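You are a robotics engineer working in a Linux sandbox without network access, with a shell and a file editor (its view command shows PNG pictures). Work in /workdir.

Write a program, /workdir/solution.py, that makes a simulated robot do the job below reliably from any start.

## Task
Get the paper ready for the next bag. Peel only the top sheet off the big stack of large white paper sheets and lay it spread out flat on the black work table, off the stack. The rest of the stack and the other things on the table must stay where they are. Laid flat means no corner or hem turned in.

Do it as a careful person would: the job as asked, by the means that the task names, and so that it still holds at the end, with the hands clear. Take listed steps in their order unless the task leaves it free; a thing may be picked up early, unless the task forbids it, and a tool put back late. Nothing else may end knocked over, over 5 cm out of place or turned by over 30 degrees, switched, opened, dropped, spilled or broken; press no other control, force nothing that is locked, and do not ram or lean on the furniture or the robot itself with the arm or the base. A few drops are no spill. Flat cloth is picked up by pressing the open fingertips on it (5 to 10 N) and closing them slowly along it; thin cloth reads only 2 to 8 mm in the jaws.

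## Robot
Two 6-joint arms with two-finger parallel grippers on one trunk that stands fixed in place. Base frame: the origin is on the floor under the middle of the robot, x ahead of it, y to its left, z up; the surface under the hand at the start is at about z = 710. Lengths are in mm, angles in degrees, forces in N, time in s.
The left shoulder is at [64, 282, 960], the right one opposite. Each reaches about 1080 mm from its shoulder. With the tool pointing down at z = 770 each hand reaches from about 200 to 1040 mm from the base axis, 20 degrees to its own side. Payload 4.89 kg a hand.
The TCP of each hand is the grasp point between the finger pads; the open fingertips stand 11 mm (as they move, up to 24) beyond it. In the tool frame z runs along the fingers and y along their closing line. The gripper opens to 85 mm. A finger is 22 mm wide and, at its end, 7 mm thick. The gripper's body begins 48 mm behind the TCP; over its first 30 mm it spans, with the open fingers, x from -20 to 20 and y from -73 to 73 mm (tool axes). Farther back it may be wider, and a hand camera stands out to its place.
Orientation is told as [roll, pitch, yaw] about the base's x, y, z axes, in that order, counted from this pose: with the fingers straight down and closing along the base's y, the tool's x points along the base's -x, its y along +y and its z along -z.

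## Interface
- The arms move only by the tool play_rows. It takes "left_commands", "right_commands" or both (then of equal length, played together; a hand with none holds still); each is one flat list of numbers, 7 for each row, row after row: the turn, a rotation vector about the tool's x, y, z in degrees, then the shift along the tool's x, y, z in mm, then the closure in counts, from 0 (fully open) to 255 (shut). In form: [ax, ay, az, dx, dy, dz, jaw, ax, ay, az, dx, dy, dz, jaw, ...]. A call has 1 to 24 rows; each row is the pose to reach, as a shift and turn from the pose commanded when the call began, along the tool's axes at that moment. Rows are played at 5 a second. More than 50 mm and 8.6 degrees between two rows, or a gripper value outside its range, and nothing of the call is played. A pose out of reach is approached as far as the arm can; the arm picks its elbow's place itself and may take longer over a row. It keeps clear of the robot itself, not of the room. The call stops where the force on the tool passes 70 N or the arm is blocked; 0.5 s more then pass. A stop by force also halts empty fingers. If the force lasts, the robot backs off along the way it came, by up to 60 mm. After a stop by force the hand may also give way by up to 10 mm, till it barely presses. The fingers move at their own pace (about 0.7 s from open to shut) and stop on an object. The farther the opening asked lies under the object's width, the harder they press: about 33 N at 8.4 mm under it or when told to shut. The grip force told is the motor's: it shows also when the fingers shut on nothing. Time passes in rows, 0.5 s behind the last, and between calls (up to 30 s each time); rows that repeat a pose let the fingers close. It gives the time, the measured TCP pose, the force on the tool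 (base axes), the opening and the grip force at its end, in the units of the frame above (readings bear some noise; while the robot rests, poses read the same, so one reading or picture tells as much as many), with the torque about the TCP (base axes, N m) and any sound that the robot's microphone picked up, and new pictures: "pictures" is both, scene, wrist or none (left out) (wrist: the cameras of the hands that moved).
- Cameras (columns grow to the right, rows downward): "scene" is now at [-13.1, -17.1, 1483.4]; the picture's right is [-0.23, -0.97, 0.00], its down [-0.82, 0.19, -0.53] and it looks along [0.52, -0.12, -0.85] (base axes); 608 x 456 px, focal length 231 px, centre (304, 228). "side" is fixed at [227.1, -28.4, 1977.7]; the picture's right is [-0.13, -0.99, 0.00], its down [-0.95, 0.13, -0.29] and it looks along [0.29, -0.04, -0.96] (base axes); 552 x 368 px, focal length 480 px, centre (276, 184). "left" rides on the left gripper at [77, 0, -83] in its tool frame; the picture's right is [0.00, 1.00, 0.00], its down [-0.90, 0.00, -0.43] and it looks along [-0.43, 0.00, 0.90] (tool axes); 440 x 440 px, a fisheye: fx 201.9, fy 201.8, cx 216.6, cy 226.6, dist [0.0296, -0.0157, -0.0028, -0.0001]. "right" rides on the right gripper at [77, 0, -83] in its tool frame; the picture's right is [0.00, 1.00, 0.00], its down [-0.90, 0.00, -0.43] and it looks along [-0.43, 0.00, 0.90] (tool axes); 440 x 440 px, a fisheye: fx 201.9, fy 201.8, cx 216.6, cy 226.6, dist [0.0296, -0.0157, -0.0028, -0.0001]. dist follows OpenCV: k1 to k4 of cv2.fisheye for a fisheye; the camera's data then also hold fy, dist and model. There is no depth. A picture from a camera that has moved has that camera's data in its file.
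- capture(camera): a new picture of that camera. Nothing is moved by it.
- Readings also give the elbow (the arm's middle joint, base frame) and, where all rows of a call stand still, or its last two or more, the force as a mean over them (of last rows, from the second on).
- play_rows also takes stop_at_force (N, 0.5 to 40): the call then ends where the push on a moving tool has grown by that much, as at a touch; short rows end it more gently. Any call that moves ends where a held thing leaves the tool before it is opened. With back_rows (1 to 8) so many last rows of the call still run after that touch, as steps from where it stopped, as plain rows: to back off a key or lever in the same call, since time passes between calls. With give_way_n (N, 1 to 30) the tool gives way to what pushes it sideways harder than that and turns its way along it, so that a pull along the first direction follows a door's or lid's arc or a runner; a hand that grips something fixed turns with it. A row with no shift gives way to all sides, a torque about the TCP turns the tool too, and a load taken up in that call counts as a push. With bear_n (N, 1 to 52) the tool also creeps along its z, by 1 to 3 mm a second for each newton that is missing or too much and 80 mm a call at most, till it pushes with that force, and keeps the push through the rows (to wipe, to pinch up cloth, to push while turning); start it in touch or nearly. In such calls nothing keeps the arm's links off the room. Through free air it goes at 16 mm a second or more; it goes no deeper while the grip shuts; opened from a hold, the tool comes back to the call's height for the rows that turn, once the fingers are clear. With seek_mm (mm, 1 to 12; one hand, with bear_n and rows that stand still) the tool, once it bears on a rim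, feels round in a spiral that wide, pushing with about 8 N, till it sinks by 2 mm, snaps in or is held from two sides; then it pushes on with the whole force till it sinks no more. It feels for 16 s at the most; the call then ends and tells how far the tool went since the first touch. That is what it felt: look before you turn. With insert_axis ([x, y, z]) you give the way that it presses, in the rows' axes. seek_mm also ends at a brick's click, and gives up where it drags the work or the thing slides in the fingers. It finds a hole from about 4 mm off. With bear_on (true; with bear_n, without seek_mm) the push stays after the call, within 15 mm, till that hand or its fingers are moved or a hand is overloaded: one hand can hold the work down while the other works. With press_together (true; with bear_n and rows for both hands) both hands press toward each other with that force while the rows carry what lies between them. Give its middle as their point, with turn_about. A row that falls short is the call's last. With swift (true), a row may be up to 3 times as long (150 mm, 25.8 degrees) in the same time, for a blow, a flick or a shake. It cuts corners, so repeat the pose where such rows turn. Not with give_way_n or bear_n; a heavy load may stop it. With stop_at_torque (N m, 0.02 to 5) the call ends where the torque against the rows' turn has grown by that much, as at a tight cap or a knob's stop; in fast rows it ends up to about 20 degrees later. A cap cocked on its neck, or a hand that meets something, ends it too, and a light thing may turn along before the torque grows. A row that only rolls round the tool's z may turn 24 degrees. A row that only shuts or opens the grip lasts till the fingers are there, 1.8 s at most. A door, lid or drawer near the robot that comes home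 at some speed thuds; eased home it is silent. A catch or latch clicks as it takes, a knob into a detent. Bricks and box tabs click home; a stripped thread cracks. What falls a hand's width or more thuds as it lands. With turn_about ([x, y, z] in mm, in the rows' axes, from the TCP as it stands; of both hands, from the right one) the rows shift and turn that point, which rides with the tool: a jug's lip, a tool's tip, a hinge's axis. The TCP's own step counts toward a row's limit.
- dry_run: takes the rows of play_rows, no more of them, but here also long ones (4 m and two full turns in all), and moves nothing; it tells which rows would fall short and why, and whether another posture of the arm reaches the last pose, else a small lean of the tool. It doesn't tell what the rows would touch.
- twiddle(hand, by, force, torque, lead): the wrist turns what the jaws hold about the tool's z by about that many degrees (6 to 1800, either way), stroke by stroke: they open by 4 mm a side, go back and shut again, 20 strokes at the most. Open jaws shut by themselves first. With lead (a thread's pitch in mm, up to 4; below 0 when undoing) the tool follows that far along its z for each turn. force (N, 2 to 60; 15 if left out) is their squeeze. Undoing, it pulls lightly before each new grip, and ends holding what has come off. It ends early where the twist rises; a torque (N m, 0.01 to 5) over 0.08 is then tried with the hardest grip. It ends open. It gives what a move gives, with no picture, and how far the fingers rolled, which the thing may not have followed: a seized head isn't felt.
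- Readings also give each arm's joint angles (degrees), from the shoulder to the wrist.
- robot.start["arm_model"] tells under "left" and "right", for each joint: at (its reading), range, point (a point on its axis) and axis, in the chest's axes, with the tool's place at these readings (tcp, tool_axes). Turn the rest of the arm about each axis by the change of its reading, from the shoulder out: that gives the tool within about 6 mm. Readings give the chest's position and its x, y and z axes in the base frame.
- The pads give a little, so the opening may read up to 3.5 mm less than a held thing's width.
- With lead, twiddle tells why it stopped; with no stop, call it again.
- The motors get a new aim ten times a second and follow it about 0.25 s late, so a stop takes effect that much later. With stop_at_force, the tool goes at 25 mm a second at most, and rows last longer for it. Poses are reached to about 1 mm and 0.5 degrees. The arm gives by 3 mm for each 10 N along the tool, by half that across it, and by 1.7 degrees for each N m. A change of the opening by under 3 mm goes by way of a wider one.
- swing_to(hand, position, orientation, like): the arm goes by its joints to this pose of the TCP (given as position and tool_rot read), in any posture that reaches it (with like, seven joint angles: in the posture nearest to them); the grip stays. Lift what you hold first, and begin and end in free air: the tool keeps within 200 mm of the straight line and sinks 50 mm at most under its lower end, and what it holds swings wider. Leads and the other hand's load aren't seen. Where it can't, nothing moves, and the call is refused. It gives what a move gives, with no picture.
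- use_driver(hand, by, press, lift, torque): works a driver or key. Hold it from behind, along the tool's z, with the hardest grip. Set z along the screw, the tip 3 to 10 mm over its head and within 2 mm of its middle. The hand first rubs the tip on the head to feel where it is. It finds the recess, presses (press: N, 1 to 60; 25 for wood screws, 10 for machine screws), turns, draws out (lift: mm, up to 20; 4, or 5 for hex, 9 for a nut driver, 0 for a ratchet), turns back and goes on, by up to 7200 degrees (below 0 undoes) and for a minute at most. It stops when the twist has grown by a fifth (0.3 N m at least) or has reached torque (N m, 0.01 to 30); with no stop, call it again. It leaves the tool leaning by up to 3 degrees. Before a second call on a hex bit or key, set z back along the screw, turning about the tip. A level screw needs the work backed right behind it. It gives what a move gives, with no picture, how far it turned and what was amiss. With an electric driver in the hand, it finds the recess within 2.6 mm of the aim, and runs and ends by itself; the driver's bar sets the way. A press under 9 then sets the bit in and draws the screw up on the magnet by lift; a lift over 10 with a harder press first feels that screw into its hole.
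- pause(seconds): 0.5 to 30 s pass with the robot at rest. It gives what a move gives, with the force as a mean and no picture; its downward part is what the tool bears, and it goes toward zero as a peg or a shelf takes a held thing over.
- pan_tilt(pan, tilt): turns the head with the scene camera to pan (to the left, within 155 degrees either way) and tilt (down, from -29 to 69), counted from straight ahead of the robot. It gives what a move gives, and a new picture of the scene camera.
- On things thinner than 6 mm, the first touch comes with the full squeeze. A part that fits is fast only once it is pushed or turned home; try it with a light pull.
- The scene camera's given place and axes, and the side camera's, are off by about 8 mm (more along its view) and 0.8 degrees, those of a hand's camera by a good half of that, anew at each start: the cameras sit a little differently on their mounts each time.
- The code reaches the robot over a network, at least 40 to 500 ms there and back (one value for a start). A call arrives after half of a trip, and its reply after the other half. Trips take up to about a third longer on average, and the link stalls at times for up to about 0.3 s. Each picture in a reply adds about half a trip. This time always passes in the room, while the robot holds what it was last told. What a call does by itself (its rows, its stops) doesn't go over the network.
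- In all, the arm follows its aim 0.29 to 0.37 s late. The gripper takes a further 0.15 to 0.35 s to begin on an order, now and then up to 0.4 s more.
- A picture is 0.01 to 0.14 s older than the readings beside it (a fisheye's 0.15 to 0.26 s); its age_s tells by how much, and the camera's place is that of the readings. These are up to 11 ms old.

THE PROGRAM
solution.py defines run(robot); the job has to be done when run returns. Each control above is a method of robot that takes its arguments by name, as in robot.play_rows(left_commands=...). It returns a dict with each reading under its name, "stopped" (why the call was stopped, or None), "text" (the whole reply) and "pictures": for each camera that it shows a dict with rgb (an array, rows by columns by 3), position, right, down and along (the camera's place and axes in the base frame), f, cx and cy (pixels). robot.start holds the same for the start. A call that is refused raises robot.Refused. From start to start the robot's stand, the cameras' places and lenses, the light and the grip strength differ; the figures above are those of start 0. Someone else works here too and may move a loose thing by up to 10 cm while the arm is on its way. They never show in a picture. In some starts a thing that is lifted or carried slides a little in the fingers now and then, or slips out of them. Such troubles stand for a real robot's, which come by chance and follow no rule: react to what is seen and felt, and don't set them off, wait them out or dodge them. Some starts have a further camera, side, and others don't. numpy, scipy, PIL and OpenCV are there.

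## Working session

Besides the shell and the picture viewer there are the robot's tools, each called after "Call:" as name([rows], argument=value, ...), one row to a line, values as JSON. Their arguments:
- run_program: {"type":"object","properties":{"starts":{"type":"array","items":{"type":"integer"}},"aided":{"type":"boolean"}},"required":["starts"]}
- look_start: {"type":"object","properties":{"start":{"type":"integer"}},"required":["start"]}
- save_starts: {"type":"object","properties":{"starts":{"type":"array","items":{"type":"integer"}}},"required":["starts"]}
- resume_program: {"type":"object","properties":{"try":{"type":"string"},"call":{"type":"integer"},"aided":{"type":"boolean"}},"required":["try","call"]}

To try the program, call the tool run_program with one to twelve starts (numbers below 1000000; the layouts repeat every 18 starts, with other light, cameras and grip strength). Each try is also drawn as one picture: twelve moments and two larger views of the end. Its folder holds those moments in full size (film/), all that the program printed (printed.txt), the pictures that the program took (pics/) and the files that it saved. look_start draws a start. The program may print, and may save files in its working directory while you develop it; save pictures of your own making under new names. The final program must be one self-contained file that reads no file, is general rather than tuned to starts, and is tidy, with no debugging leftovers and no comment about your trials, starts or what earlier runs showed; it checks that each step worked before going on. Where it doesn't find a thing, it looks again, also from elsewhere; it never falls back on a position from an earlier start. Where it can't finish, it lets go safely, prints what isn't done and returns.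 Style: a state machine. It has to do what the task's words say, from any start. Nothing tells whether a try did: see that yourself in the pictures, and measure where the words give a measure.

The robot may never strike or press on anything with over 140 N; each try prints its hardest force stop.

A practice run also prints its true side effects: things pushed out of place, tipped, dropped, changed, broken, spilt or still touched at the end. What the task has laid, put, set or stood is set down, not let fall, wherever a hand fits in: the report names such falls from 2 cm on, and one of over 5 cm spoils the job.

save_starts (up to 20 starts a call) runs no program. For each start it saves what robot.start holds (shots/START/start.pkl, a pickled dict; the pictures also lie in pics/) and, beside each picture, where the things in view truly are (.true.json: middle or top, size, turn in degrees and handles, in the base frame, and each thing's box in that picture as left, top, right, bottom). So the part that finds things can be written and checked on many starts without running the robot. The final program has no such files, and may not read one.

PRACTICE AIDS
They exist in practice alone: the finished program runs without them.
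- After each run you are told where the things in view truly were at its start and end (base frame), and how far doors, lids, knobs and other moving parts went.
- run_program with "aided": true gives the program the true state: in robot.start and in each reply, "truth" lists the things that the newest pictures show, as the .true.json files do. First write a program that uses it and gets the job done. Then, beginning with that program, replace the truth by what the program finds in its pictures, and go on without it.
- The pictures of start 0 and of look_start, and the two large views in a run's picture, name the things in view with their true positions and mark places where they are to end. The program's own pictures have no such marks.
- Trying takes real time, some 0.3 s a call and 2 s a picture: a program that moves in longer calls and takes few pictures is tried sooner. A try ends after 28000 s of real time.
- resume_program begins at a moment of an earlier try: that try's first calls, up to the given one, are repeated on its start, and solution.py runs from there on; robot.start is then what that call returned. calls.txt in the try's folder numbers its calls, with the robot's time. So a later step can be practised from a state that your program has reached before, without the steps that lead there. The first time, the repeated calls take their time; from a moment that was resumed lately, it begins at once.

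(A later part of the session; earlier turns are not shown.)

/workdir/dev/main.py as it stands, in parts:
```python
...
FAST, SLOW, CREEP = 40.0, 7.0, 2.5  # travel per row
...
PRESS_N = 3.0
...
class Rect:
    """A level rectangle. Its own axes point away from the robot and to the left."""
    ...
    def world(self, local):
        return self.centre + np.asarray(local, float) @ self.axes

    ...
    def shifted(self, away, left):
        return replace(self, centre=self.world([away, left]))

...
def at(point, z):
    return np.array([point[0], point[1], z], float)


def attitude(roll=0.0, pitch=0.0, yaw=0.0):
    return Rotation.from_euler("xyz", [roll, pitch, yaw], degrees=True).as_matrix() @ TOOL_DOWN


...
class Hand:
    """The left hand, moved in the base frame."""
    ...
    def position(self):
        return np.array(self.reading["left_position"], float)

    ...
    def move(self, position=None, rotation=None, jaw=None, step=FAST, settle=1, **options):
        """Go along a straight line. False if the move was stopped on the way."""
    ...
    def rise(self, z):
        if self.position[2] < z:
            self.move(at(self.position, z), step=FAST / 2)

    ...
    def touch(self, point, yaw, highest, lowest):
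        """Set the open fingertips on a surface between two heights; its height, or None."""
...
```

```bash
cd /workdir && cat dev/main.py
```

```text
"""Peel the top sheet off the paper stack and lay it flat on the table.

A pinch from above would crease paper. So the left hand slides the top sheet a
little over the stack's left side with its fingertips, takes the free edge
between its jaws, peels it up and draws the sheet, low and slowly, to the free
table in front of the stack. Lengths are in mm, angles in degrees.
"""
from collections import Counter
from dataclasses import dataclass, replace

import cv2
import numpy as np
from scipy.ndimage import gaussian_filter, gaussian_filter1d, map_coordinates
from scipy.spatial.transform import Rotation

# The robot.
TOOL_DOWN = np.diag([-1.0, 1.0, -1.0])
CAMERA_IN_TOOL = np.array([77.0, 0.0, -83.0])
TIP_LENGTH = 11.0                   # open fingertips beyond the TCP
TIP_SPREAD = 50.0                   # open fingertips to each side of the TCP
OPEN, AJAR, LOOSE, SHUT = 0, 160, 215, 255
MAX_ROWS, MAX_TURN = 24, 7.0
FAST, SLOW, CREEP = 40.0, 7.0, 2.5  # travel per row
ROUGH_TABLE_Z = 710.0
OVERVIEWS = ((620, 200, 1360), (540, 340, 1380), (680, 60, 1280), (450, 150, 1380))
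LOOK_SHIFTS = ((0, 0), (-40, 50), (-20, -60))

# Handling paper.
PRESS_N = 3.0
OVERHANG = 60.0                     # free edge that the jaws need
BITE = 10.0                         # sheet's edge behind the TCP
GRIP_TILT, CARRY_TILT, LAY_TILT = 22.0, 32.0, 30.0  # fingers below the level
PEEL_HEIGHT, LAY_HEIGHT = 56.0, 33.0                # TCP over the surface
DRAPE = 110.0                       # an overhang this long reaches the table
TRAIL = 1.5                         # angle by which a drawn sheet lags the hand
MARGINS = np.array([19.0, 35.0])    # to the table's near and left edge; its corner is round
MAX_VISITS = 8


class GiveUp(Exception):
    """A step can't be done."""


# ---------------------------------------------------------------- geometry

@dataclass(frozen=True)
class Rect:
    """A level rectangle. Its own axes point away from the robot and to the left."""
    centre: np.ndarray
    yaw: float
    half: np.ndarray

    @property
    def axes(self):
        c, s = np.cos(np.radians(self.yaw)), np.sin(np.radians(self.yaw))
        return np.array([[c, s], [-s, c]])

    def world(self, local):
        return self.centre + np.asarray(local, float) @ self.axes

    def local(self, world):
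        return (np.asarray(world, float) - self.centre) @ self.axes.T

    def shifted(self, away, left):
        return replace(self, centre=self.world([away, left]))

    def corners(self, inset=0.0):
        return self.world(np.array([[1, 1], [-1, 1], [-1, -1], [1, -1]]) * (self.half - inset))

    def inside(self, inset=15.0):
        """A grid of points that covers the rectangle."""
        a, b = self.half - inset
        return self.world(grid(np.linspace(-a, a, 13), np.linspace(-b, b, 19)).reshape(-1, 2))

    def distance(self, points):
        return np.linalg.norm(np.maximum(np.abs(self.local(points)) - self.half, 0), axis=-1)

    def overlaps(self, other):
        return bool((other.distance(self.inside(0)) == 0).any())

    def offset(self, other):
        """How far the corners lie from those of another rectangle, at the most."""
        return np.linalg.norm(self.corners() - replace(other, half=self.half).corners(), axis=1).max()

    def outline(self, spacing):
        """Points along the four sides and their outward normals, in own axes."""
        points, normals = [], []
        for normal in np.array([[1, 0], [-1, 0], [0, 1], [0, -1]], float):
            along = np.abs(normal[::-1])
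            end = along @ self.half - spacing
            for t in np.linspace(-end, end, int(2 * end / spacing) + 1):
                points.append(normal * self.half + t * along)
                normals.append(normal)
        return np.array(points), np.array(normals)


def grid(xs, ys):
    return np.stack(np.meshgrid(xs, ys, indexing="ij"), axis=-1).astype(float)


def at(point, z):
    return np.array([point[0], point[1], z], float)


def attitude(roll=0.0, pitch=0.0, yaw=0.0):
    return Rotation.from_euler("xyz", [roll, pitch, yaw], degrees=True).as_matrix() @ TOOL_DOWN


def from_the_left(tilt, yaw):
    """Fingers pointing to the right and down by tilt, one above the other."""
    return attitude(roll=tilt - 90.0, yaw=yaw)


# ------------------------------------------------------------------ vision

class View:
    """A picture of the hand camera, read as whiteness at points of the room."""

    def __init__(self, picture):
        self.camera = picture
        self.white = gaussian_filter(np.asarray(picture["rgb"], float), (0.7, 0.7, 0)).min(axis=2) + 5

    def sample(self, points, height):
        """Whiteness at points on a level or on a height function; NaN where unseen."""
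        cam = self.camera
        z = height(points) if callable(height) else np.full(points.shape[:-1], height)
        ray = (np.concatenate([points, z[..., None]], axis=-1) - cam["position"]) \
            @ np.array([cam["right"], cam["down"], cam["along"]]).T
        radius = np.hypot(ray[..., 0], ray[..., 1]) + 1e-9
        angle = np.arctan2(radius, ray[..., 2])
        scale = angle * (1 + sum(k * angle ** (2 * i + 2) for i, k in enumerate(cam["dist"]))) / radius
        col = cam["cx"] + cam["f"] * scale * ray[..., 0]
        row = cam["cy"] + cam["fy"] * scale * ray[..., 1]
        rows, cols = self.white.shape
        in_lens = (angle < 1.25) & (np.hypot(col - cols / 2, row - rows / 2) < 0.48 * cols)
        above_fingers = row < cam["cy"] + 0.1 * cam["fy"]
        return np.where(in_lens & above_fingers, map_coordinates(self.white, [row, col], order=1), np.nan)

    def level(self, rect, height):
        """Median whiteness of a rectangle, or NaN if it is out of view."""
        values = self.sample(rect.inside(), height)
        return np.nanmedian(values) if np.isfinite(values).any() else np.nan


def find_stack(view, z):
    """The largest plain white rectangle that has the size of a large sheet."""
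    cell = 4.0
    points = grid(np.arange(200, 1250, cell), np.arange(-700, 900, cell))
    white = np.nan_to_num(view.sample(points, z), nan=1.0)
    slope = np.hypot(*np.gradient(gaussian_filter(np.log(white), 1.0)))
    found = []
    for level in np.linspace(0.55, 0.95, 9) * np.percentile(white, 99):
        for steepest in (0.012, 0.025, 1.0):
            mask = cv2.morphologyEx(np.uint8((white > level) & (slope < steepest)), cv2.MORPH_OPEN,
                                    np.ones((5, 5), np.uint8))
            for contour in cv2.findContours(mask, cv2.RETR_LIST, cv2.CHAIN_APPROX_SIMPLE)[0]:
                box = points[0, 0] + cell * cv2.boxPoints(cv2.minAreaRect(contour))[:, ::-1]
                short, long = sorted((box[1] - box[0], box[2] - box[1]), key=np.linalg.norm)
                size = np.linalg.norm([short, long], axis=1)
                if not (230 < size[0] < 400 and 370 < size[1] < 600):
                    continue
                yaw = (np.degrees(np.arctan2(short[1], short[0])) + 90) % 180 - 90
                rect = Rect(box.mean(axis=0), yaw, size / 2)
                if cv2.contourArea(contour) * cell ** 2 > 0.9 * size.prod() and view.level(rect, z) > level:
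                    found.append(rect)
    for rect in sorted(found, key=lambda r: -r.half.prod()):
        fit = fit_outline(view, rect, z)
        if fit:
            return fit.rect
    return None


@dataclass(frozen=True)
class Fit:
    rect: Rect
    support: float      # share of the visible outline on which a straight edge shows


def fit_outline(view, rect, height, ignore=None):
    """Fit a rectangle to the edges of white paper near it; None if they aren't there.

    Edges over the rectangle `ignore`, where white lies on white, are left out.
    """
    paper = view.level(rect, height)
    for reach in (26, 14, 8):
        points, normals = rect.outline(8.0)
        steps = np.arange(-reach - 6, reach + 7.0)
        profile = view.sample(rect.world(points[:, None] + steps[:, None] * normals[:, None]), height)
        usable = np.isfinite(profile).all(axis=1)
        if ignore:
            usable &= ignore.distance(rect.world(points)) > 15
        if usable.sum() < 15:
            return None
        points, normals, profile = points[usable], normals[usable], profile[usable] / paper
        profile = gaussian_filter1d(profile, 1.0, axis=1)
        inner, outer = profile[:, :-8], profile[:, 8:]
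        drop = np.where(inner > 0.7, (inner - outer) / inner, 0)
        edge = steps[4:-4][np.argmax(np.where(inner > 0.7, profile[:, 2:-6] - profile[:, 6:-2], 0), axis=1)]
        clear = drop.max(axis=1) > 0.05
        lever = np.radians(points[:, 0] * normals[:, 1] - points[:, 1] * normals[:, 0])
        model = np.column_stack([normals, lever, np.abs(normals)])
        weight = clear * 1.0
        for spread in (12, 8, 5, 3, 2, 2):
            normal_matrix = model.T @ (model * weight[:, None]) + np.diag([1e-3, 1e-3, 1e-2, 0.3, 0.3])
            change = np.linalg.solve(normal_matrix, model.T @ (weight * edge))
            miss = edge - model @ change
            weight = clear / (1 + (miss / spread) ** 2) ** 2
        rect = Rect(rect.world(change[:2]), rect.yaw + change[2], rect.half + change[3:])
    good = clear & (np.abs(miss) < 3.5)
    inside = view.sample(rect.inside(), height)
    filled = (inside[np.isfinite(inside)] > 0.6 * paper).mean() > 0.95
    if good.mean() < 0.6 or np.abs(normals[good]).sum(axis=0).min() < 3 or not filled:
        return None
    return Fit(rect, good.mean())


def search_sheet(view, stack, height):
    """Rough place of the sheet by the outline that shows off the stack, else the stack's."""
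    cell, band = 5.0, 16.0
    points = grid(np.arange(-950, 450, cell), np.arange(-750, 650, cell)) + stack.centre
    white = view.sample(points, height) / view.level(stack, height)
    white_on_white = stack.distance(points) < 18
    shifts = grid(np.arange(-112, 24, 2), np.arange(-60, 44, 2)).astype(int)
    best, best_score = stack, 5
    for turn in range(-36, 37, 3):
        rect = replace(stack, yaw=stack.yaw + turn)
        outline, normals = rect.outline(24.0)
        cells = [np.round((rect.world(outline + side * normals) - points[0, 0]) / cell).astype(int)
                 + shifts[:, :, None] for side in (-band, band)]
        inner, outer = (white[c[..., 0], c[..., 1]] for c in cells)
        unknown = white_on_white[cells[1][..., 0], cells[1][..., 1]] | np.isnan(inner + outer)
        edge = (inner > 0.75) & (outer < 0.92 * inner)
        score = (np.where(unknown, 0, np.where(edge, 1, -1)) - (inner < 0.6)).sum(axis=-1)
        score = gaussian_filter(score.astype(float), 0.6)
        index = np.unravel_index(score.argmax(), score.shape)
        if score[index] > best_score:
            best, best_score = replace(rect, centre=stack.centre + cell * shifts[index]), score[index]
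    return best if best.offset(stack) > 25 else stack


def find_bare_table(view, stack, z):
    """The middle of the widest black patch in front of the stack."""
    cell = 5.0
    points = stack.shifted(-stack.half[0], 0).world(grid(np.arange(-500, 0, cell), np.arange(-300, 300, cell)))
    black = np.pad(view.sample(points, z) < 0.42 * view.level(stack, z), 1)
    room = cv2.distanceTransform(np.uint8(black), cv2.DIST_L2, 5)[1:-1, 1:-1] * cell
    return points[np.unravel_index(room.argmax(), room.shape)] if room.max() > 80 else None


def find_table_corner(view, bare, z):
    """The table's near left corner and direction, as a rectangle of no size."""
    angles = np.radians(np.arange(40, 240, 1.0))
    rays = np.column_stack([np.cos(angles), np.sin(angles)])
    steps = np.arange(0, 600, 1.0)
    profile = view.sample(bare + steps[:, None] * rays[:, None], z)
    rises = profile[:, 16:] > 1.6 * profile[:, :-16]
    rim = []
    for ray, values, rise in zip(rays, profile, rises):
        if rise.any():
            first = rise.argmax()
            slope = np.nan_to_num(np.diff(gaussian_filter1d(values[first:first + 32], 1.5)))
            rim.append(ray * (first + slope.argmax() + 0.5))
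    if len(rim) < 60:
        return None
    best, best_score = None, 0
    for yaw in np.arange(-30, 30, 0.2):
        frame = Rect(bare, yaw, np.zeros(2))
        lines = []
        for distances in (frame.local(bare + np.array(rim)) * [-1, 1]).T:
            distances = distances[distances > 50]
            votes = np.exp(-((distances[:, None] - distances) / 2.5) ** 2)
            lines.append(max(zip(votes.sum(axis=1), votes @ distances / votes.sum(axis=1)), default=(0, 0)))
        (near_votes, near), (left_votes, left) = lines
        if min(near_votes, left_votes) > 15 and near_votes + left_votes > best_score:
            best, best_score = frame.shifted(-near, left), near_votes + left_votes
    return best


# --------------------------------------------------------------------- arm

class Hand:
    """The left hand, moved in the base frame."""

    def __init__(self, robot):
        self.robot = robot
        self.reading = robot.start
        self.jaw = OPEN

    @property
    def position(self):
        return np.array(self.reading["left_position"], float)

    @property
    def rotation(self):
        return attitude(*self.reading["left_tool_rot"])

    @property
    def width(self):
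        return self.reading["left_grip_width"]

    def move(self, position=None, rotation=None, jaw=None, step=FAST, settle=1, **options):
        """Go along a straight line. False if the move was stopped on the way."""
        position = self.position if position is None else position
        rotation = self.rotation if rotation is None else rotation
        self.jaw = self.jaw if jaw is None else jaw
        while True:
            shift = self.rotation.T @ (position - self.position)
            turn = Rotation.from_matrix(self.rotation.T @ rotation).as_rotvec(degrees=True)
            count = int(max(np.linalg.norm(shift) / step, np.linalg.norm(turn) / MAX_TURN)) + 1
            shares = np.minimum(np.arange(1, count + settle + 1) / count, 1)[:MAX_ROWS]
            rows = [float(value) for s in shares for value in (*(s * turn), *(s * shift), self.jaw)]
            before = self.position
            self.reading = self.robot.play_rows(left_commands=rows, **options)
            if self.reading["stopped"]:
                return False
            if shares[-1] == 1:
                return True
            if np.linalg.norm(self.position - before) < 0.5 * shares[-1] * np.linalg.norm(shift):
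                return False

    def reach(self, position, rotation=None, jaw=None, **options):
        """Move, and tell whether the hand got there."""
        return self.move(position, rotation, jaw, **options) and np.linalg.norm(self.position - position) < 10

    def rise(self, z):
        if self.position[2] < z:
            self.move(at(self.position, z), step=FAST / 2)

    def look(self, camera_position=None, pitch=0.0):
        """A picture from where the hand is, or with its camera brought to a place."""
        if camera_position is not None:
            rotation = attitude(pitch=pitch)
            self.move(np.asarray(camera_position, float) - rotation @ CAMERA_IN_TOOL, rotation, OPEN, settle=3)
        return View(self.robot.capture(camera="left")["pictures"]["left"])

    def touch(self, point, yaw, highest, lowest):
        """Set the open fingertips on a surface between two heights; its height, or None."""
        rotation = attitude(yaw=yaw)
        if not (self.reach(at(point, highest + 70), rotation, OPEN)
                and self.reach(at(point, highest + TIP_LENGTH), rotation, step=FAST / 2)):
            return None
        if self.move(at(point, lowest + TIP_LENGTH), rotation, step=CREEP, stop_at_force=PRESS_N):
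            return None
        self.move(settle=4, bear_n=PRESS_N)
        return self.position[2] - TIP_LENGTH


# ----------------------------------------------------------- state machine

class Job:
    """Each state does one step, checks it and returns the next state."""

    def __init__(self, robot):
        self.hand = Hand(robot)
        self.table_z = self.stack_z = self.empty_width = None
        self.stack = self.sheet = None      # the stack's top, and the top sheet
        self.bare = None                    # a free point of the table
        self.corner = None                  # the table's near left corner
        self.spot = None                    # where the sheet is to lie
        self.jaws_at_edge = False
        self.undone = "the top sheet is still on the stack"

    def run(self):
        state, visits = self.survey, Counter()
        try:
            while state:
                visits[state] += 1
                if visits[state] > MAX_VISITS:
                    raise GiveUp(f"no progress at the step {state.__name__}")
                state = state()
        except (GiveUp, self.hand.robot.Refused) as reason:
            print(f"Not done: {self.undone} ({reason}).")
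            self.clear_hand()

    # Finding things.

    def survey(self):
        """Find the stack and the free table from high above."""
        self.hand.move(jaw=SHUT, settle=3)
        self.empty_width = self.hand.width
        for viewpoint in OVERVIEWS:
            view = self.hand.look(viewpoint, pitch=-7)
            self.stack = find_stack(view, ROUGH_TABLE_Z + 30)
            self.bare = find_bare_table(view, self.stack, ROUGH_TABLE_Z) if self.stack else None
            if self.bare is not None:
                return self.measure_table
        raise GiveUp("no stack with free table in front of it is in sight")

    def measure_table(self):
        """Feel the table's height and find its edges."""
        self.table_z = self.hand.touch(self.bare, 0, ROUGH_TABLE_Z + 30, ROUGH_TABLE_Z - 30)
        self.hand.rise(ROUGH_TABLE_Z + 150)
        if self.table_z is None:
            return self.survey
        for shift in LOOK_SHIFTS:
            view = self.hand.look(at(self.bare + shift, self.table_z + 420))
            self.corner = find_table_corner(view, self.bare, self.table_z)
            if self.corner:
                return self.measure_stack
        return self.survey

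    def measure_stack(self):
        """Feel the stack's height, measure its top and choose the spot for the sheet."""
        self.stack_z = self.hand.touch(self.stack.world([-50, 0]), self.stack.yaw,
                                       self.table_z + 80, self.table_z)
        self.hand.rise(self.table_z + 150)
        if self.stack_z is None or self.stack_z < self.table_z + 10:
            return self.survey
        for shift in LOOK_SHIFTS:
            fit = fit_outline(self.look_at_stack(shift), self.stack, self.stack_z)
            if fit:
                self.stack = self.sheet = fit.rect
                return self.choose_spot
        self.sheet = self.stack
        return self.choose_spot

    def choose_spot(self):
        """The sheet goes square into the table's near left corner, clear of the stack."""
        depth, length = self.stack.half + MARGINS
        self.spot = replace(self.corner, half=self.stack.half).shifted(depth, -length)
        if self.stack.distance(self.spot.inside(0)).min() < 20:
            raise GiveUp("there is no room in front of the stack")
        return self.decide

    def locate_sheet(self):
        """Look for the sheet where it should be, else search for it from high above."""
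        if self.confirm_sheet(LOOK_SHIFTS[0]):
            return self.decide
        for viewpoint, shift in zip(OVERVIEWS, LOOK_SHIFTS):
            view = self.hand.look(viewpoint, pitch=-7)
            self.sheet = search_sheet(view, self.stack, self.draped)
            if self.sheet is self.stack:
                return self.decide if fit_outline(view, self.stack, self.stack_z) else self.survey
            if self.confirm_sheet(shift):
                return self.decide
        raise GiveUp("the sheet's outline can't be made out")

    def decide(self):
        """Choose the next step by where the sheet lies."""
        away, left = self.stack.local(self.sheet.centre)
        if away < -1.15 * self.stack.half[0]:
            self.undone = "the sheet isn't laid in its place on the table"
            return self.inspect if self.in_place() else self.nudge
        self.undone = "the top sheet is still on the stack"
        ready = abs(away) < 30 and -10 < left - OVERHANG < 20 and abs(self.sheet.yaw - self.stack.yaw) < 8
        return self.grip_edge if ready else self.free_edge

    # Moving the sheet.

    def free_edge(self):
        """Slide the top sheet until its left edge stands over the stack's side."""
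        goal = self.stack.shifted(0, OVERHANG)
        away, left = self.stack.local(self.sheet.centre)
        depth, length = self.stack.half
        self.slide(goal, [max(-30, 40 - depth - away), length - TIP_SPREAD - 20 - max(left, OVERHANG)],
                   self.stack_z)
        return self.locate_sheet

    def grip_edge(self):
        """Come in from the left, one finger under the free edge, and shut the jaws."""
        hand, rotation = self.hand, from_the_left(GRIP_TILT, self.sheet.yaw)
        if not hand.reach(at(self.edge(self.sheet, 50), self.stack_z + 105), rotation, AJAR, settle=3):
            raise GiveUp("the sheet's edge is out of reach")
        fit = fit_outline(hand.look(), self.sheet, self.draped, self.stack)
        if not fit or np.abs(self.sheet.local(self.edge(fit.rect, 0)) - [0, self.sheet.half[1]]).max() > 15:
            hand.rise(self.stack_z + 150)
            return self.locate_sheet
        self.jaws_at_edge = True
        z = self.stack_z + 5
        if not (hand.reach(at(self.edge(self.sheet, 45), z), rotation, step=FAST / 2)
                and hand.reach(at(self.edge(self.sheet, -BITE), z), rotation, step=SLOW, stop_at_force=5)):
            return self.let_go
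        hand.move(at(self.edge(self.sheet, -BITE - 2), z + 12), rotation, SHUT, step=CREEP, settle=3)
        return self.peel if self.holding() else self.let_go

    def peel(self):
        """Lift the edge, the fingers following the curve of the paper."""
        lifted = self.hand.reach(at(self.edge(self.sheet, -BITE - 10), self.stack_z + PEEL_HEIGHT),
                                 from_the_left(CARRY_TILT, self.sheet.yaw), step=SLOW)
        return self.carry if lifted and self.holding() else self.lay_down

    def carry(self):
        """Draw the sheet off the stack to its spot, checking the hold on the way."""
        start, end = self.sheet, self.spot
        for share, z in ((1 / 3, self.stack_z), (2 / 3, self.stack_z), (1, self.table_z + 10)):
            self.sheet = replace(start, centre=start.centre + share * (end.centre - start.centre),
                                 yaw=start.yaw + share * (end.yaw - start.yaw))
            arrived = self.hand.reach(at(self.edge(self.sheet, -BITE - 15), z + PEEL_HEIGHT),
                                      from_the_left(CARRY_TILT, self.sheet.yaw - TRAIL), step=SLOW, settle=0)
            if not (arrived and self.holding()):
                break
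        return self.lay_down

    def lay_down(self):
        """Lower the held edge to just over what lies below, drawing the sheet straight."""
        if self.holding():
            hand = self.hand
            surface = self.stack_z if self.stack.distance(hand.position[:2]) < 70 else self.table_z
            hand.move(at(hand.position[:2] + 9 * self.sheet.axes[1], surface + LAY_HEIGHT),
                      from_the_left(LAY_TILT, self.sheet.yaw - TRAIL), step=SLOW / 2, settle=5, stop_at_force=8)
        return self.let_go

    def let_go(self):
        """Open a little and draw the fingers out from under the edge."""
        hand = self.hand
        hand.move(jaw=min(hand.jaw, LOOSE), settle=2)
        hand.move(hand.position + at(60 * self.sheet.axes[1], 0), step=SLOW)
        self.jaws_at_edge = False
        hand.rise(self.stack_z + 130)
        return self.locate_sheet

    def nudge(self):
        """Slide the sheet, which lies on the table, to its spot."""
        towards_robot = self.spot.local(self.sheet.centre)[0] > 30
        self.slide(self.spot, [50 - self.spot.half[0] if towards_robot else 0, 50], self.table_z)
        return self.locate_sheet

    def inspect(self):
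        """Check that the sheet is spread out with all its corners, and the stack in place."""
        self.undone = "the sheet doesn't lie flat"
        for shift in LOOK_SHIFTS:
            if self.lies_flat(self.look_at_table(shift)):
                break
        else:
            raise GiveUp("its outline is not that of a spread sheet")
        self.undone = "the sheet is laid, but the stack isn't where it was"
        for viewpoint in OVERVIEWS:
            fit = fit_outline(self.hand.look(viewpoint, pitch=-7), self.stack, self.stack_z)
            if fit:
                print("Done: the top sheet lies flat on the table, off the stack.")
                return None
        raise GiveUp("its outline doesn't show there")

    # Helpers of the states.

    def draped(self, points):
        """Height of a sheet that lies on the stack and hangs over its sides."""
        sag = np.minimum(self.stack.distance(points) / DRAPE, 1) ** 3
        return self.stack_z - sag * (self.stack_z - self.table_z)

    @staticmethod
    def edge(sheet, beyond):
        """The middle of a sheet's left edge, or a point farther out."""
        return sheet.world([0, sheet.half[1] + beyond])

    def holding(self):
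        """The shut jaws are kept apart, and by no more than one sheet."""
        return self.hand.jaw == SHUT and 0.45 < self.hand.width - self.empty_width < 4

    def in_place(self):
        """The sheet is near its spot and wholly within the table's edges."""
        margins = self.corner.local(self.sheet.corners()) * [1, -1]
        return self.sheet.offset(self.spot) < 25 and (margins > MARGINS - 10).all()

    def look_at_stack(self, shift):
        return self.hand.look(at(self.stack.world([-70, 140]) + shift, self.stack_z + 330), pitch=-10)

    def look_at_table(self, shift):
        return self.hand.look(at(self.bare + shift, self.table_z + 420))

    def confirm_sheet(self, shift):
        """Measure the sheet from nearby, starting from where it is thought to be."""
        on_stack = self.sheet.overlaps(self.stack)
        near_stack = self.stack.local(self.sheet.centre)[0] > -self.stack.half[0]
        view = self.look_at_stack(shift) if near_stack else self.look_at_table(shift)
        fit = fit_outline(view, self.sheet, self.draped if on_stack else self.table_z, self.stack)
        if fit:
            self.sheet = fit.rect
        return bool(fit)

    def lies_flat(self, view):
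        fit = fit_outline(view, self.sheet, self.table_z, self.stack)
        if not fit:
            return False
        corners = view.sample(fit.rect.corners(inset=9), self.table_z) / view.level(fit.rect, self.table_z)
        full_size = np.abs(fit.rect.half / self.stack.half - 1).max() < 0.05
        return fit.support > 0.85 and full_size and (corners > 0.7).all()

    def slide(self, goal, point, surface):
        """Press lightly on a point of the sheet and move the sheet to a goal."""
        hand = self.hand
        if hand.touch(self.sheet.world(point), self.sheet.yaw, surface + 20, surface - 8) is not None:
            hand.move(at(goal.world(point), hand.position[2]), attitude(yaw=goal.yaw), step=SLOW, bear_n=PRESS_N)
            self.sheet = goal
        hand.rise(self.stack_z + 70)

    def clear_hand(self):
        """Set down what is held and take the hand away from the work."""
        try:
            if self.jaws_at_edge:
                self.lay_down()
                self.let_go()
            self.hand.rise(ROUGH_TABLE_Z + 220)
        except self.hand.robot.Refused as reason:
            print(f"The hand could not be taken clear ({reason}).")


def run(robot):
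    Job(robot).run()
```

```bash
cd /workdir && ls runs/ && cat runs/007_start7/log.txt | cut -c1-260 | head -120; cat dev/dbg.py dev/faults.py dev/f1.py
```

```text
002_start0
003_start0
004_start0
005_start1
005_start2
005_start3
005_start4
005_start5
005_start6
005_start7
005_start8
006_start10
006_start11
006_start12
006_start9
007_start0
007_start1
007_start2
007_start3
007_start4
007_start5
007_start6
007_start7
      fit ('(894,158,5.6|318x481)', 0.97)
  5.6 survey        sheetNone TRUE(898,158,5.0) z[747, 747, 747, 747] top747 tcp[706, 201, 1287] w85.2 ('(894,158,5.6|318x481)', array([483.8347962 , 197.79756201]))
 21.6 measure_table sheetNone TRUE(898,158,5.0) z[747, 747, 747, 747] top747 tcp[560, 198, 1047] w85.2 (np.float64(709.8), '(287,399,0.6|0x0)')
      fit ('(895,156,5.6|308x477)', 0.9)
 37.4 measure_stack sheet(895,156,5.6|308x477) TRUE(898,158,5.0) z[746, 746, 746, 746] top746 tcp[902, 290, 1007] w85.2 746.7
 37.4 choose_spot   sheet(895,156,5.6|308x477) TRUE(898,158,5.0) z[746, 746, 746, 746] top746 tcp[902, 290, 1007] w85.2 (463,128,0.6|308x477)
   STOP stopped in row 2 (left hand): the force on the tool passed its limit at 70 N (the readings are from after the stop); the commanded pose is now the measured one
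   NOTE stops so far: 1, the hardest at 70 N
   NOTE stops so far: 1, the hardest at 70 N
   NOTE stops so far: 1, the hardest at 70 N
   INJECTED shove 0 -90 -6 TRUE(898,158,5.0) z[746, 746, 746, 746] top746
   NOTE stops so far: 1, the hardest at 70 N
   NOTE stops so far: 1, the hardest at 70 N
   NOTE stops so far: 1, the hardest at 70 N
   NOTE stops so far: 1, the hardest at 70 N
   NOTE stops so far: 1, the hardest at 70 N
   NOTE stops so far: 1, the hardest at 70 N
 64.3 free_edge     sheet(889,216,5.6|308x477) TRUE(892,217,5.3) z[746, 740, 741, 746] top746 tcp[848, 320, 816] w85.2 
   NOTE stops so far: 1, the hardest at 70 N
      fit ('(890,215,5.7|300x477)', 1.0)
 66.8 locate_sheet  sheet(890,215,5.7|300x477) TRUE(892,217,5.3) z[746, 740, 741, 746] top746 tcp[902, 290, 1008] w85.2 
   NOTE stops so far: 1, the hardest at 70 N
      fit ('(893,217,6.1|300x477)', 1.0)
   NOTE stops so far: 1, the hardest at 70 N
   NOTE stops so far: 1, the hardest at 70 N
   NOTE stops so far: 1, the hardest at 70 N
 78.4 grip_edge     sheet(890,215,5.7|300x477) TRUE(892,216,5.3) z[746, 758, 762, 746] top766 tcp[867, 440, 763] w1.5 
   NOTE stops so far: 1, the hardest at 70 N
 80.6 peel          sheet(890,215,5.7|300x477) TRUE(892,214,5.3) z[746, 800, 801, 746] top806 tcp[869, 432, 803] w1.5 
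   NOTE stops so far: 1, the hardest at 70 N
   NOTE stops so far: 1, the hardest at 70 N
   NOTE stops so far: 1, the hardest at 70 N
 95.3 carry         sheet(463,128,0.6|300x477) TRUE(470,126,1.9) z[711, 749, 785, 710] top785 tcp[461, 341, 775] w1.5 
   NOTE stops so far: 1, the hardest at 70 N
 99.1 lay_down      sheet(463,128,0.6|300x477) TRUE(463,128,-0.2) z[711, 730, 750, 710] top750 tcp[460, 351, 743] w1.5 
   NOTE stops so far: 1, the hardest at 70 N
   NOTE stops so far: 1, the hardest at 70 N
   NOTE stops so far: 1, the hardest at 70 N
105.8 let_go        sheet(463,128,0.6|300x477) TRUE(462,130,-0.1) z[711, 710, 710, 710] top711 tcp[460, 410, 877] w13.6 
   NOTE stops so far: 1, the hardest at 70 N
      fit ('(462,129,0.4|302x475)', 1.0)
108.9 locate_sheet  sheet(462,129,0.4|302x475) TRUE(462,130,-0.1) z[711, 710, 710, 710] top711 tcp[560, 200, 1047] w85.1 
   NOTE stops so far: 1, the hardest at 70 N
      fit ('(462,129,0.4|302x474)', 1.0)
   NOTE stops so far: 1, the hardest at 70 N
      fit ('(890,159,5.5|312x476)', 0.96)
114.0 inspect       sheet(462,129,0.4|302x475) TRUE(462,130,-0.1) z[711, 710, 710, 710] top711 tcp[706, 199, 1288] w85.1 


# ---- development wrapper
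LOG=open('log.txt','w')
def log(*a): print(*a,file=LOG,flush=True)
def fr(r): return None if r is None else f'({r.centre[0]:.0f},{r.centre[1]:.0f},{r.yaw:.1f}|{2*r.half[0]:.0f}x{2*r.half[1]:.0f})'
def true_sheet(rd):
    for t in rd.get('truth',[]) or []:
        if t['name']=='paper sheet':
            C=np.array(t['corners']); v=C[1]-C[0]+C[2]-C[3]; c=C.mean(0)
            return f"TRUE({c[0]:.0f},{c[1]:.0f},{np.degrees(np.arctan2(-v[0],v[1])):.1f}) z{C[:,2].astype(int).tolist()} top{t['top_z']:.0f}"
    return ''
HOOK={}
def wrap(name):
    f=getattr(Job,name)
    def g(self):
        if name in HOOK: HOOK.pop(name)(self)
        n=f(self); h=self.hand
        log(f"{h.reading['clock']:5.1f} {name:13s} sheet{fr(self.sheet)} {true_sheet(h.reading)} tcp{h.position.round().astype(int).tolist()} w{h.width}",
            {'survey':(fr(self.stack),self.bare),'measure_table':(self.table_z,fr(self.corner)),'measure_stack':self.stack_z,'choose_spot':fr(self.spot)}.get(name,''))
        return n
    g.__name__=name; setattr(Job,name,g)
for n in 'survey measure_table measure_stack choose_spot locate_sheet free_edge grip_edge peel carry lay_down let_go nudge inspect'.split(): wrap(n)
_mv=Hand.move
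def mv(self,*a,**k):
    ok=_mv(self,*a,**k)
    if not ok and k.get('stop_at_force')!=PRESS_N: log('   STOP',self.reading['stopped'])
    for l in self.reading['text'].split('\n'):
        if not l.startswith(('left','right','clock','chest','head','stopped in')): log('   NOTE',l[:200])
    return ok
Hand.move=mv
_fo=fit_outline
def fit_outline(*a,**k):
    r=_fo(*a,**k); log('      fit',r and (fr(r.rect),round(float(r.support),2))); return r

# ---- injected faults, chosen by the start's hand position
def slip_after(dist):
    def hook(job):
        h=job.hand; x0=h.position[0]; real=h.reach
        def reach(p,R=None,jaw=None,**k):
            if x0-p[0]<dist: return real(p,R,jaw,**k)
            f=(h.position[0]-(x0-dist))/(h.position[0]-p[0])
            real(h.position+f*(p-h.position),R,jaw,**k)
            h.move(jaw=LOOSE); h.move(h.position+[0,50,0],step=20); h.move(jaw=SHUT,settle=3)
            del h.reach; log('   INJECTED slip',dist,true_sheet(h.reading))
            return False
        h.reach=reach
    return hook
def shove(du,dv,dyaw,point=(0,0)):
    def hook(job):
        keep=job.sheet; z=job.stack_z; job.stack_z=746.5
        job.sheet=job.sheet or job.stack
        job.slide(replace(job.sheet.shifted(du,dv),yaw=job.sheet.yaw+dyaw),list(point),746.5)
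        job.sheet=keep; job.stack_z=z; job.hand.rise(1000); log('   INJECTED shove',du,dv,dyaw,true_sheet(job.hand.reading))
    return hook
_run=run
def run(robot):
    HOOK.update(FAULTS.get(int(robot.start['left_position'][0]),{}))
    _run(robot)
FAULTS={652:{'carry':slip_after(10)},657:{'carry':slip_after(100)},540:{'carry':slip_after(155)},693:{'carry':slip_after(190)},669:{'carry':slip_after(300)},
728:{'measure_stack':shove(-70,-60,8,(30,0))},602:{'grip_edge':shove(-40,30,0)},548:{'free_edge':shove(0,-90,-6)}}
```

```bash
cd /workdir && cut -c1-420 runs/007_start7/calls.txt | head -40; cat runs/007_start7/printed.txt | head; ls runs/007_start7 runs/007_start7/film
```

```text
1 2.4 s play_rows
2 5.6 s play_rows
3 5.7 s capture
4 9.7 s play_rows
5 11.2 s play_rows
6 14.8 s play_rows
7 16.6 s play_rows
8 18.9 s play_rows
9 21.6 s play_rows
10 21.7 s capture
11 24.9 s play_rows
12 26.4 s play_rows
13 30.9 s play_rows
14 32.7 s play_rows
15 34.8 s play_rows
16 37.4 s play_rows
17 37.5 s capture
18 39.8 s play_rows
19 41.5 s play_rows
20 44.4 s play_rows
21 46.2 s play_rows
22 47.1 s play_rows
23 48.7 s play_rows
24 51.8 s play_rows
25 53.9 s play_rows
26 55.4 s play_rows
27 58.2 s play_rows
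28 60.0 s play_rows
29 62.7 s play_rows
30 64.3 s play_rows
31 66.8 s play_rows
32 67.0 s capture
33 70.5 s play_rows
34 70.6 s capture
35 72.9 s play_rows
36 76.1 s play_rows
37 78.4 s play_rows
38 80.6 s play_rows
39 85.6 s play_rows
40 90.4 s play_rows
Done: the top sheet lies flat on the table, off the stack.
runs/007_start7:
calls.txt
film
film.png
log.txt
pics
printed.txt
solution.py

runs/007_start7/film:
00_0s.png
01_11s.png
02_17s.png
03_31s.png
04_37s.png
05_52s.png
06_58s.png
07_71s.png
08_76s.png
09_95s.png
10_101s.png
11_114s.png
```

```bash
cd /workdir && grep -E "INJECTED|STOP|inspect|nudge" runs/007_start[0-6]/log.txt | cut -c1-220
```

```text
runs/007_start0/log.txt:   INJECTED slip 10 TRUE(828,317,4.0) z[746, 741, 740, 746] top746
runs/007_start0/log.txt:135.3 inspect       sheet(417,231,-0.2|295x463) TRUE(414,230,-0.1) z[711, 710, 710, 710] top711 tcp[706, 201, 1287] w85.3 
runs/007_start1/log.txt:   INJECTED slip 100 TRUE(785,196,2.3) z[746, 745, 710, 711] top748
runs/007_start1/log.txt:155.8 inspect       sheet(468,125,-0.2|296x465) TRUE(464,128,-0.1) z[711, 710, 710, 710] top711 tcp[707, 198, 1286] w84.7 
runs/007_start2/log.txt:   INJECTED slip 155 TRUE(668,232,-1.3) z[746, 746, 710, 711] top749
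runs/007_start2/log.txt:110.8 nudge         sheet(415,185,0.2|294x453) TRUE(420,179,-0.1) z[711, 710, 710, 710] top711 tcp[317, 235, 815] w85.3 
runs/007_start2/log.txt:118.5 inspect       sheet(422,184,0.0|292x457) TRUE(420,179,-0.1) z[711, 710, 710, 710] top711 tcp[708, 197, 1291] w84.7 
runs/007_start3/log.txt:   INJECTED slip 190 TRUE(626,278,87.5) z[746, 710, 711, 755] top755
runs/007_start3/log.txt:114.1 nudge         sheet(409,221,0.2|306x479) TRUE(408,226,-0.1) z[711, 710, 710, 710] top711 tcp[304, 271, 816] w85.2 
runs/007_start3/log.txt:122.3 inspect       sheet(404,221,0.1|303x476) TRUE(408,226,-0.1) z[711, 710, 710, 710] top711 tcp[708, 202, 1288] w85.2 
runs/007_start4/log.txt:   INJECTED slip 300 TRUE(578,162,2.6) z[711, 731, 710, 710] top731
runs/007_start4/log.txt:112.0 nudge         sheet(456,124,0.2|308x480) TRUE(458,128,-0.1) z[711, 710, 710, 710] top711 tcp[351, 175, 815] w85.1 
runs/007_start4/log.txt:119.8 inspect       sheet(451,123,0.2|304x478) TRUE(458,128,-0.1) z[711, 710, 710, 710] top711 tcp[707, 198, 1288] w85.1 
runs/007_start5/log.txt:   INJECTED shove -70 -60 8 TRUE(784,142,12.5) z[745, 746, 710, 742] top748
runs/007_start5/log.txt:150.5 inspect       sheet(416,174,0.1|301x474) TRUE(419,180,0.2) z[711, 710, 710, 710] top711 tcp[707, 196, 1290] w84.7 
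runs/007_start6/log.txt:   INJECTED shove -40 30 0 TRUE(798,343,5.4) z[746, 719, 721, 744] top748
runs/007_start6/log.txt:157.8 inspect       sheet(408,233,-0.1|302x474) TRUE(412,234,0.2) z[711, 710, 710, 710] top711 tcp[707, 197, 1284] w85.4 
```

View /workdir/runs/007_start7/film.png

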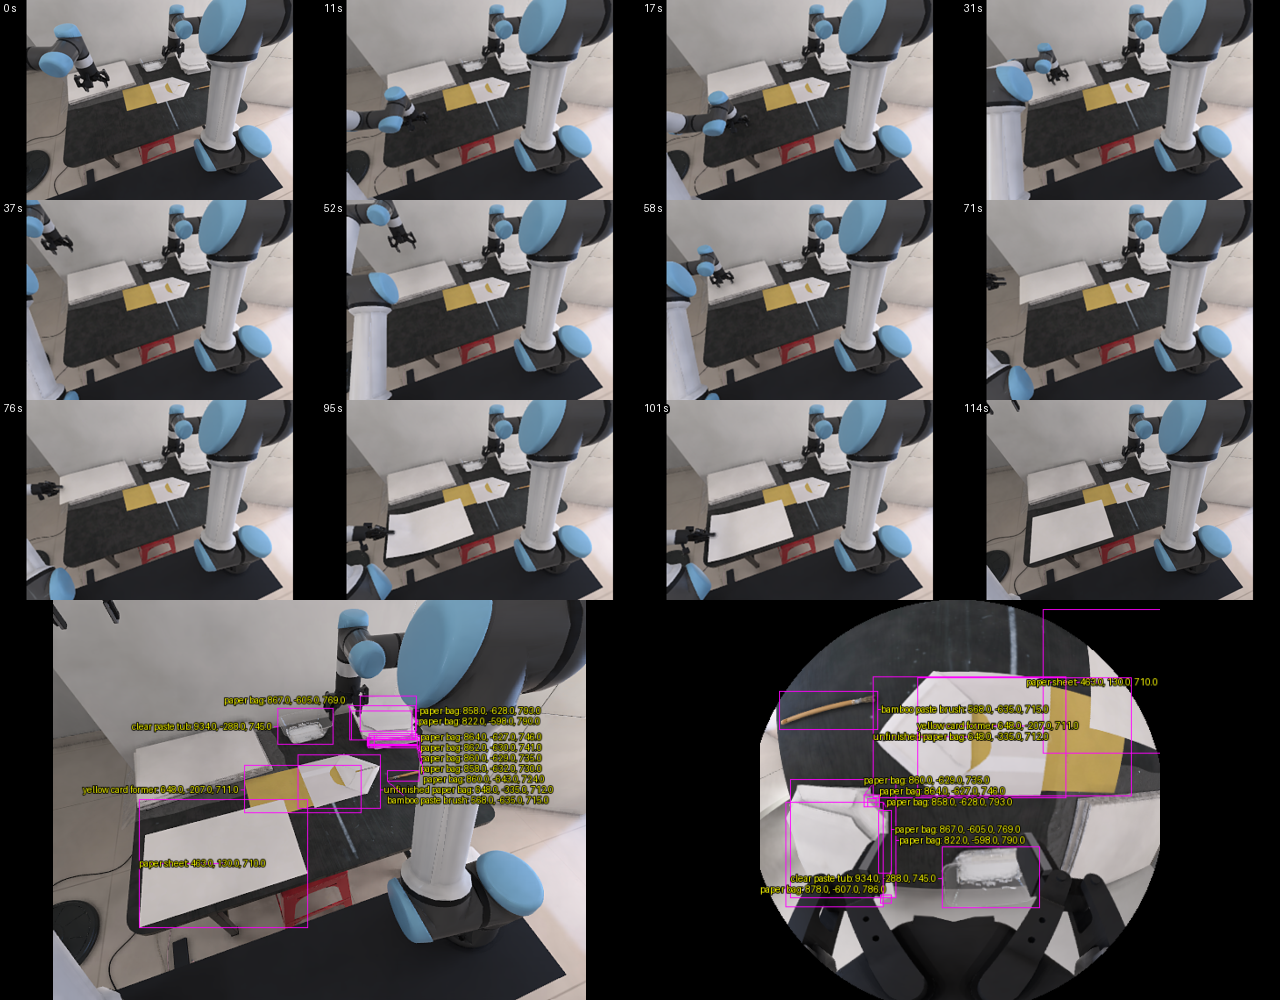

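```bash
cd /workdir && cat > dev/r1.py <<'EOF'

def run(robot):
    h=Hand(robot)
    print(robot.start['text'])
    st=Rect(np.array([895.,156.]),5.6,np.array([154,238.5]))
    goal=replace(st.shifted(0,-90),yaw=-0.4)
    h.move(at(goal.world([0,0]), h.position[2]), attitude(yaw=goal.yaw), step=SLOW, bear_n=PRESS_N,pictures='both')
    print(h.reading['text'])
EOF
cat dev/main.py dev/r1.py > solution.py
```

```text
(no output)
```

Call:
resume_program(try="007_start7", call=21, aided=true)

```text
start 7: the program ran to its end; ended at 50 s after 1 calls; force stops 0; side effects: sheet is still touched; picture: runs/008_start7/film.png
truly, at the start (base frame, mm): paper sheet middle [898.0, 158.0, 747.0]; black work table top [659.0, -200.0, 710.0], turned -90.0 degrees; unfinished paper bag middle [648.0, -335.0, 712.0]; yellow card former middle [648.0, -207.0, 711.0], turned 0.0 degrees; paper bag middle [822.0, -598.0, 790.0]; clear paste tub middle [934.0, -288.0, 745.0], turned -88.0 degrees; paper bag middle [878.0, -607.0, 786.0], turned 83.0 degrees; paper bag middle [867.0, -605.0, 769.0], turned 81.0 degrees; paper bag middle [875.0, -613.0, 780.0], turned 84.0 degrees; paper bag middle [858.0, -628.0, 793.0]; paper bag middle [879.0, -612.0, 774.0], turned 83.0 degrees; paper bag middle [865.0, -615.0, 763.0], turned 83.0 degrees; paper bag middle [870.0, -617.0, 758.0], turned 82.0 degrees; paper bag middle [864.0, -627.0, 746.0], turned 86.0 degrees; paper bag middle [871.0, -629.0, 752.0], turned 86.0 degrees; paper bag middle [862.0, -630.0, 741.0], turned 85.0 degrees
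truly, at the end (base frame, mm): paper sheet middle [908.0, 68.0, 744.0]; black work table top [659.0, -200.0, 710.0], turned -90.0 degrees; wrapped wad of paper middle [892.0, 144.0, 714.0], turned -85.0 degrees; wad of paper middle [897.0, 157.0, 743.0], turned -85.0 degrees; wad of paper middle [894.0, 157.0, 730.0], turned -85.0 degrees; wad of paper middle [891.0, 163.0, 737.0], turned -84.0 degrees; wad of paper middle [889.0, 162.0, 723.0], turned -84.0 degrees; clear plastic wrap middle [792.0, 161.0, 707.0]; unfinished paper bag middle [648.0, -335.0, 712.0]; yellow card former middle [648.0, -207.0, 711.0], turned 0.0 degrees; paper bag middle [822.0, -598.0, 790.0]; clear paste tub middle [934.0, -288.0, 745.0], turned -88.0 degrees; paper bag middle [878.0, -607.0, 786.0], turned 83.0 degrees; paper bag middle [867.0, -605.0, 769.0], turned 81.0 degrees; paper bag middle [858.0, -628.0, 793.0]; paper bag middle [864.0, -627.0, 746.0], turned 86.0 degrees
clock: 45.8
left_position: [895.0, 156.1, 757.4]
left_tool_rot: [0.0, -0.3, 5.4]
left_contact_force: [-1.1, -0.3, 3.3]
left_mean force: [-0.69, -0.03, 2.75]
left_moment: [0.0, 0.02, 0.03]
left_grip_width: 85.5
left_grasp_force: 1.0
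left_joint angles: [8.8, 67.4, 0.0, 41.0, 108.7, 90.1, 14.1]
left_elbow: [444.5, 352.6, 1123.7]
right_position: [704.2, -366.0, 942.7]
right_tool_rot: [0.0, 0.0, 0.0]
right_contact_force: [0.2, 0.1, 0.4]
right_mean force: [0.05, 0.18, -0.02]
right_moment: [0.02, -0.04, 0.02]
right_grip_width: 85.2
right_grasp_force: 0.0
right_joint angles: [-7.2, 24.4, 0.0, 90.1, 114.5, 90.0, -7.2]
right_elbow: [234.6, -432.3, 1346.1]
left joints allow a turn about the tool's z of: [190.0, -160.0]
chest position: [-0.0, 0.0, 960.0]
chest axes: [[1.0, 0.0, 0.0001], [0.0, 1.0, 0.0], [-0.0001, 0.0, 1.0]]
head pan, tilt: [-18.6, 52.5]
clock: 49.4
left_position: [904.8, 66.4, 757.6]
left_tool_rot: [0.1, 0.1, -0.3]
left_contact_force: [0.4, 0.6, 4.4]
left_moment: [-0.01, 0.0, 0.01]
left_grip_width: 85.7
left_grasp_force: 1.0
left_joint angles: [14.3, 78.7, 0.0, 17.7, 96.3, 90.0, 14.0]
left_elbow: [464.8, 311.0, 1044.7]
right_position: [704.1, -366.0, 942.7]
right_tool_rot: [0.0, 0.0, 0.0]
right_contact_force: [-0.1, 0.1, 0.2]
right_moment: [0.01, 0.0, 0.01]
right_grip_width: 85.2
right_grasp_force: 0.2
right_joint angles: [-7.2, 24.4, 0.0, 90.1, 114.5, 90.0, -7.2]
right_elbow: [234.6, -432.3, 1346.1]
left joints allow a turn about the tool's z of: [190.0, -160.0]
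chest position: [-0.0, 0.0, 960.0]
chest axes: [[1.0, 0.0, 0.0001], [0.0, 1.0, 0.0], [-0.0001, 0.0, 1.0]]
head pan, tilt: [-18.6, 52.5]
```

```bash
cd /workdir && cat > dev/r1.py <<'EOF'

def run(robot):
    h=Hand(robot)
    st=Rect(np.array([895.,156.]),5.6,np.array([154,238.5]))
    rng=np.random.default_rng(1)
    def sl(a,b,pt,**k):
        z=h.touch(a.world(pt),a.yaw,766,738)
        f0=h.reading['left_contact_force']
        ok=h.move(at(b.world(pt), h.position[2]), attitude(yaw=b.yaw), step=SLOW, bear_n=PRESS_N,**k)
        print(pt,round(z,1),f0,ok,h.reading['stopped'],h.reading['left_contact_force'],h.position,h.reading['left_joint angles'][3],h.reading['clock'])
        h.rise(816)
    h.rise(816)
    for i in range(5):
        g=replace(st.shifted(0,-40),yaw=2.6)
        sl(st,g,[0,0]); sl(g,st,[0,0])
    for i in range(4):
        g=st.shifted(0,60)
        k=dict(stop_at_force=12) if i%2 else {}
        sl(st,g,[-30,108],**k); sl(g,st,[-30,108],**k)
EOF
cat dev/main.py dev/r1.py > solution.py
```

```text
(no output)
```

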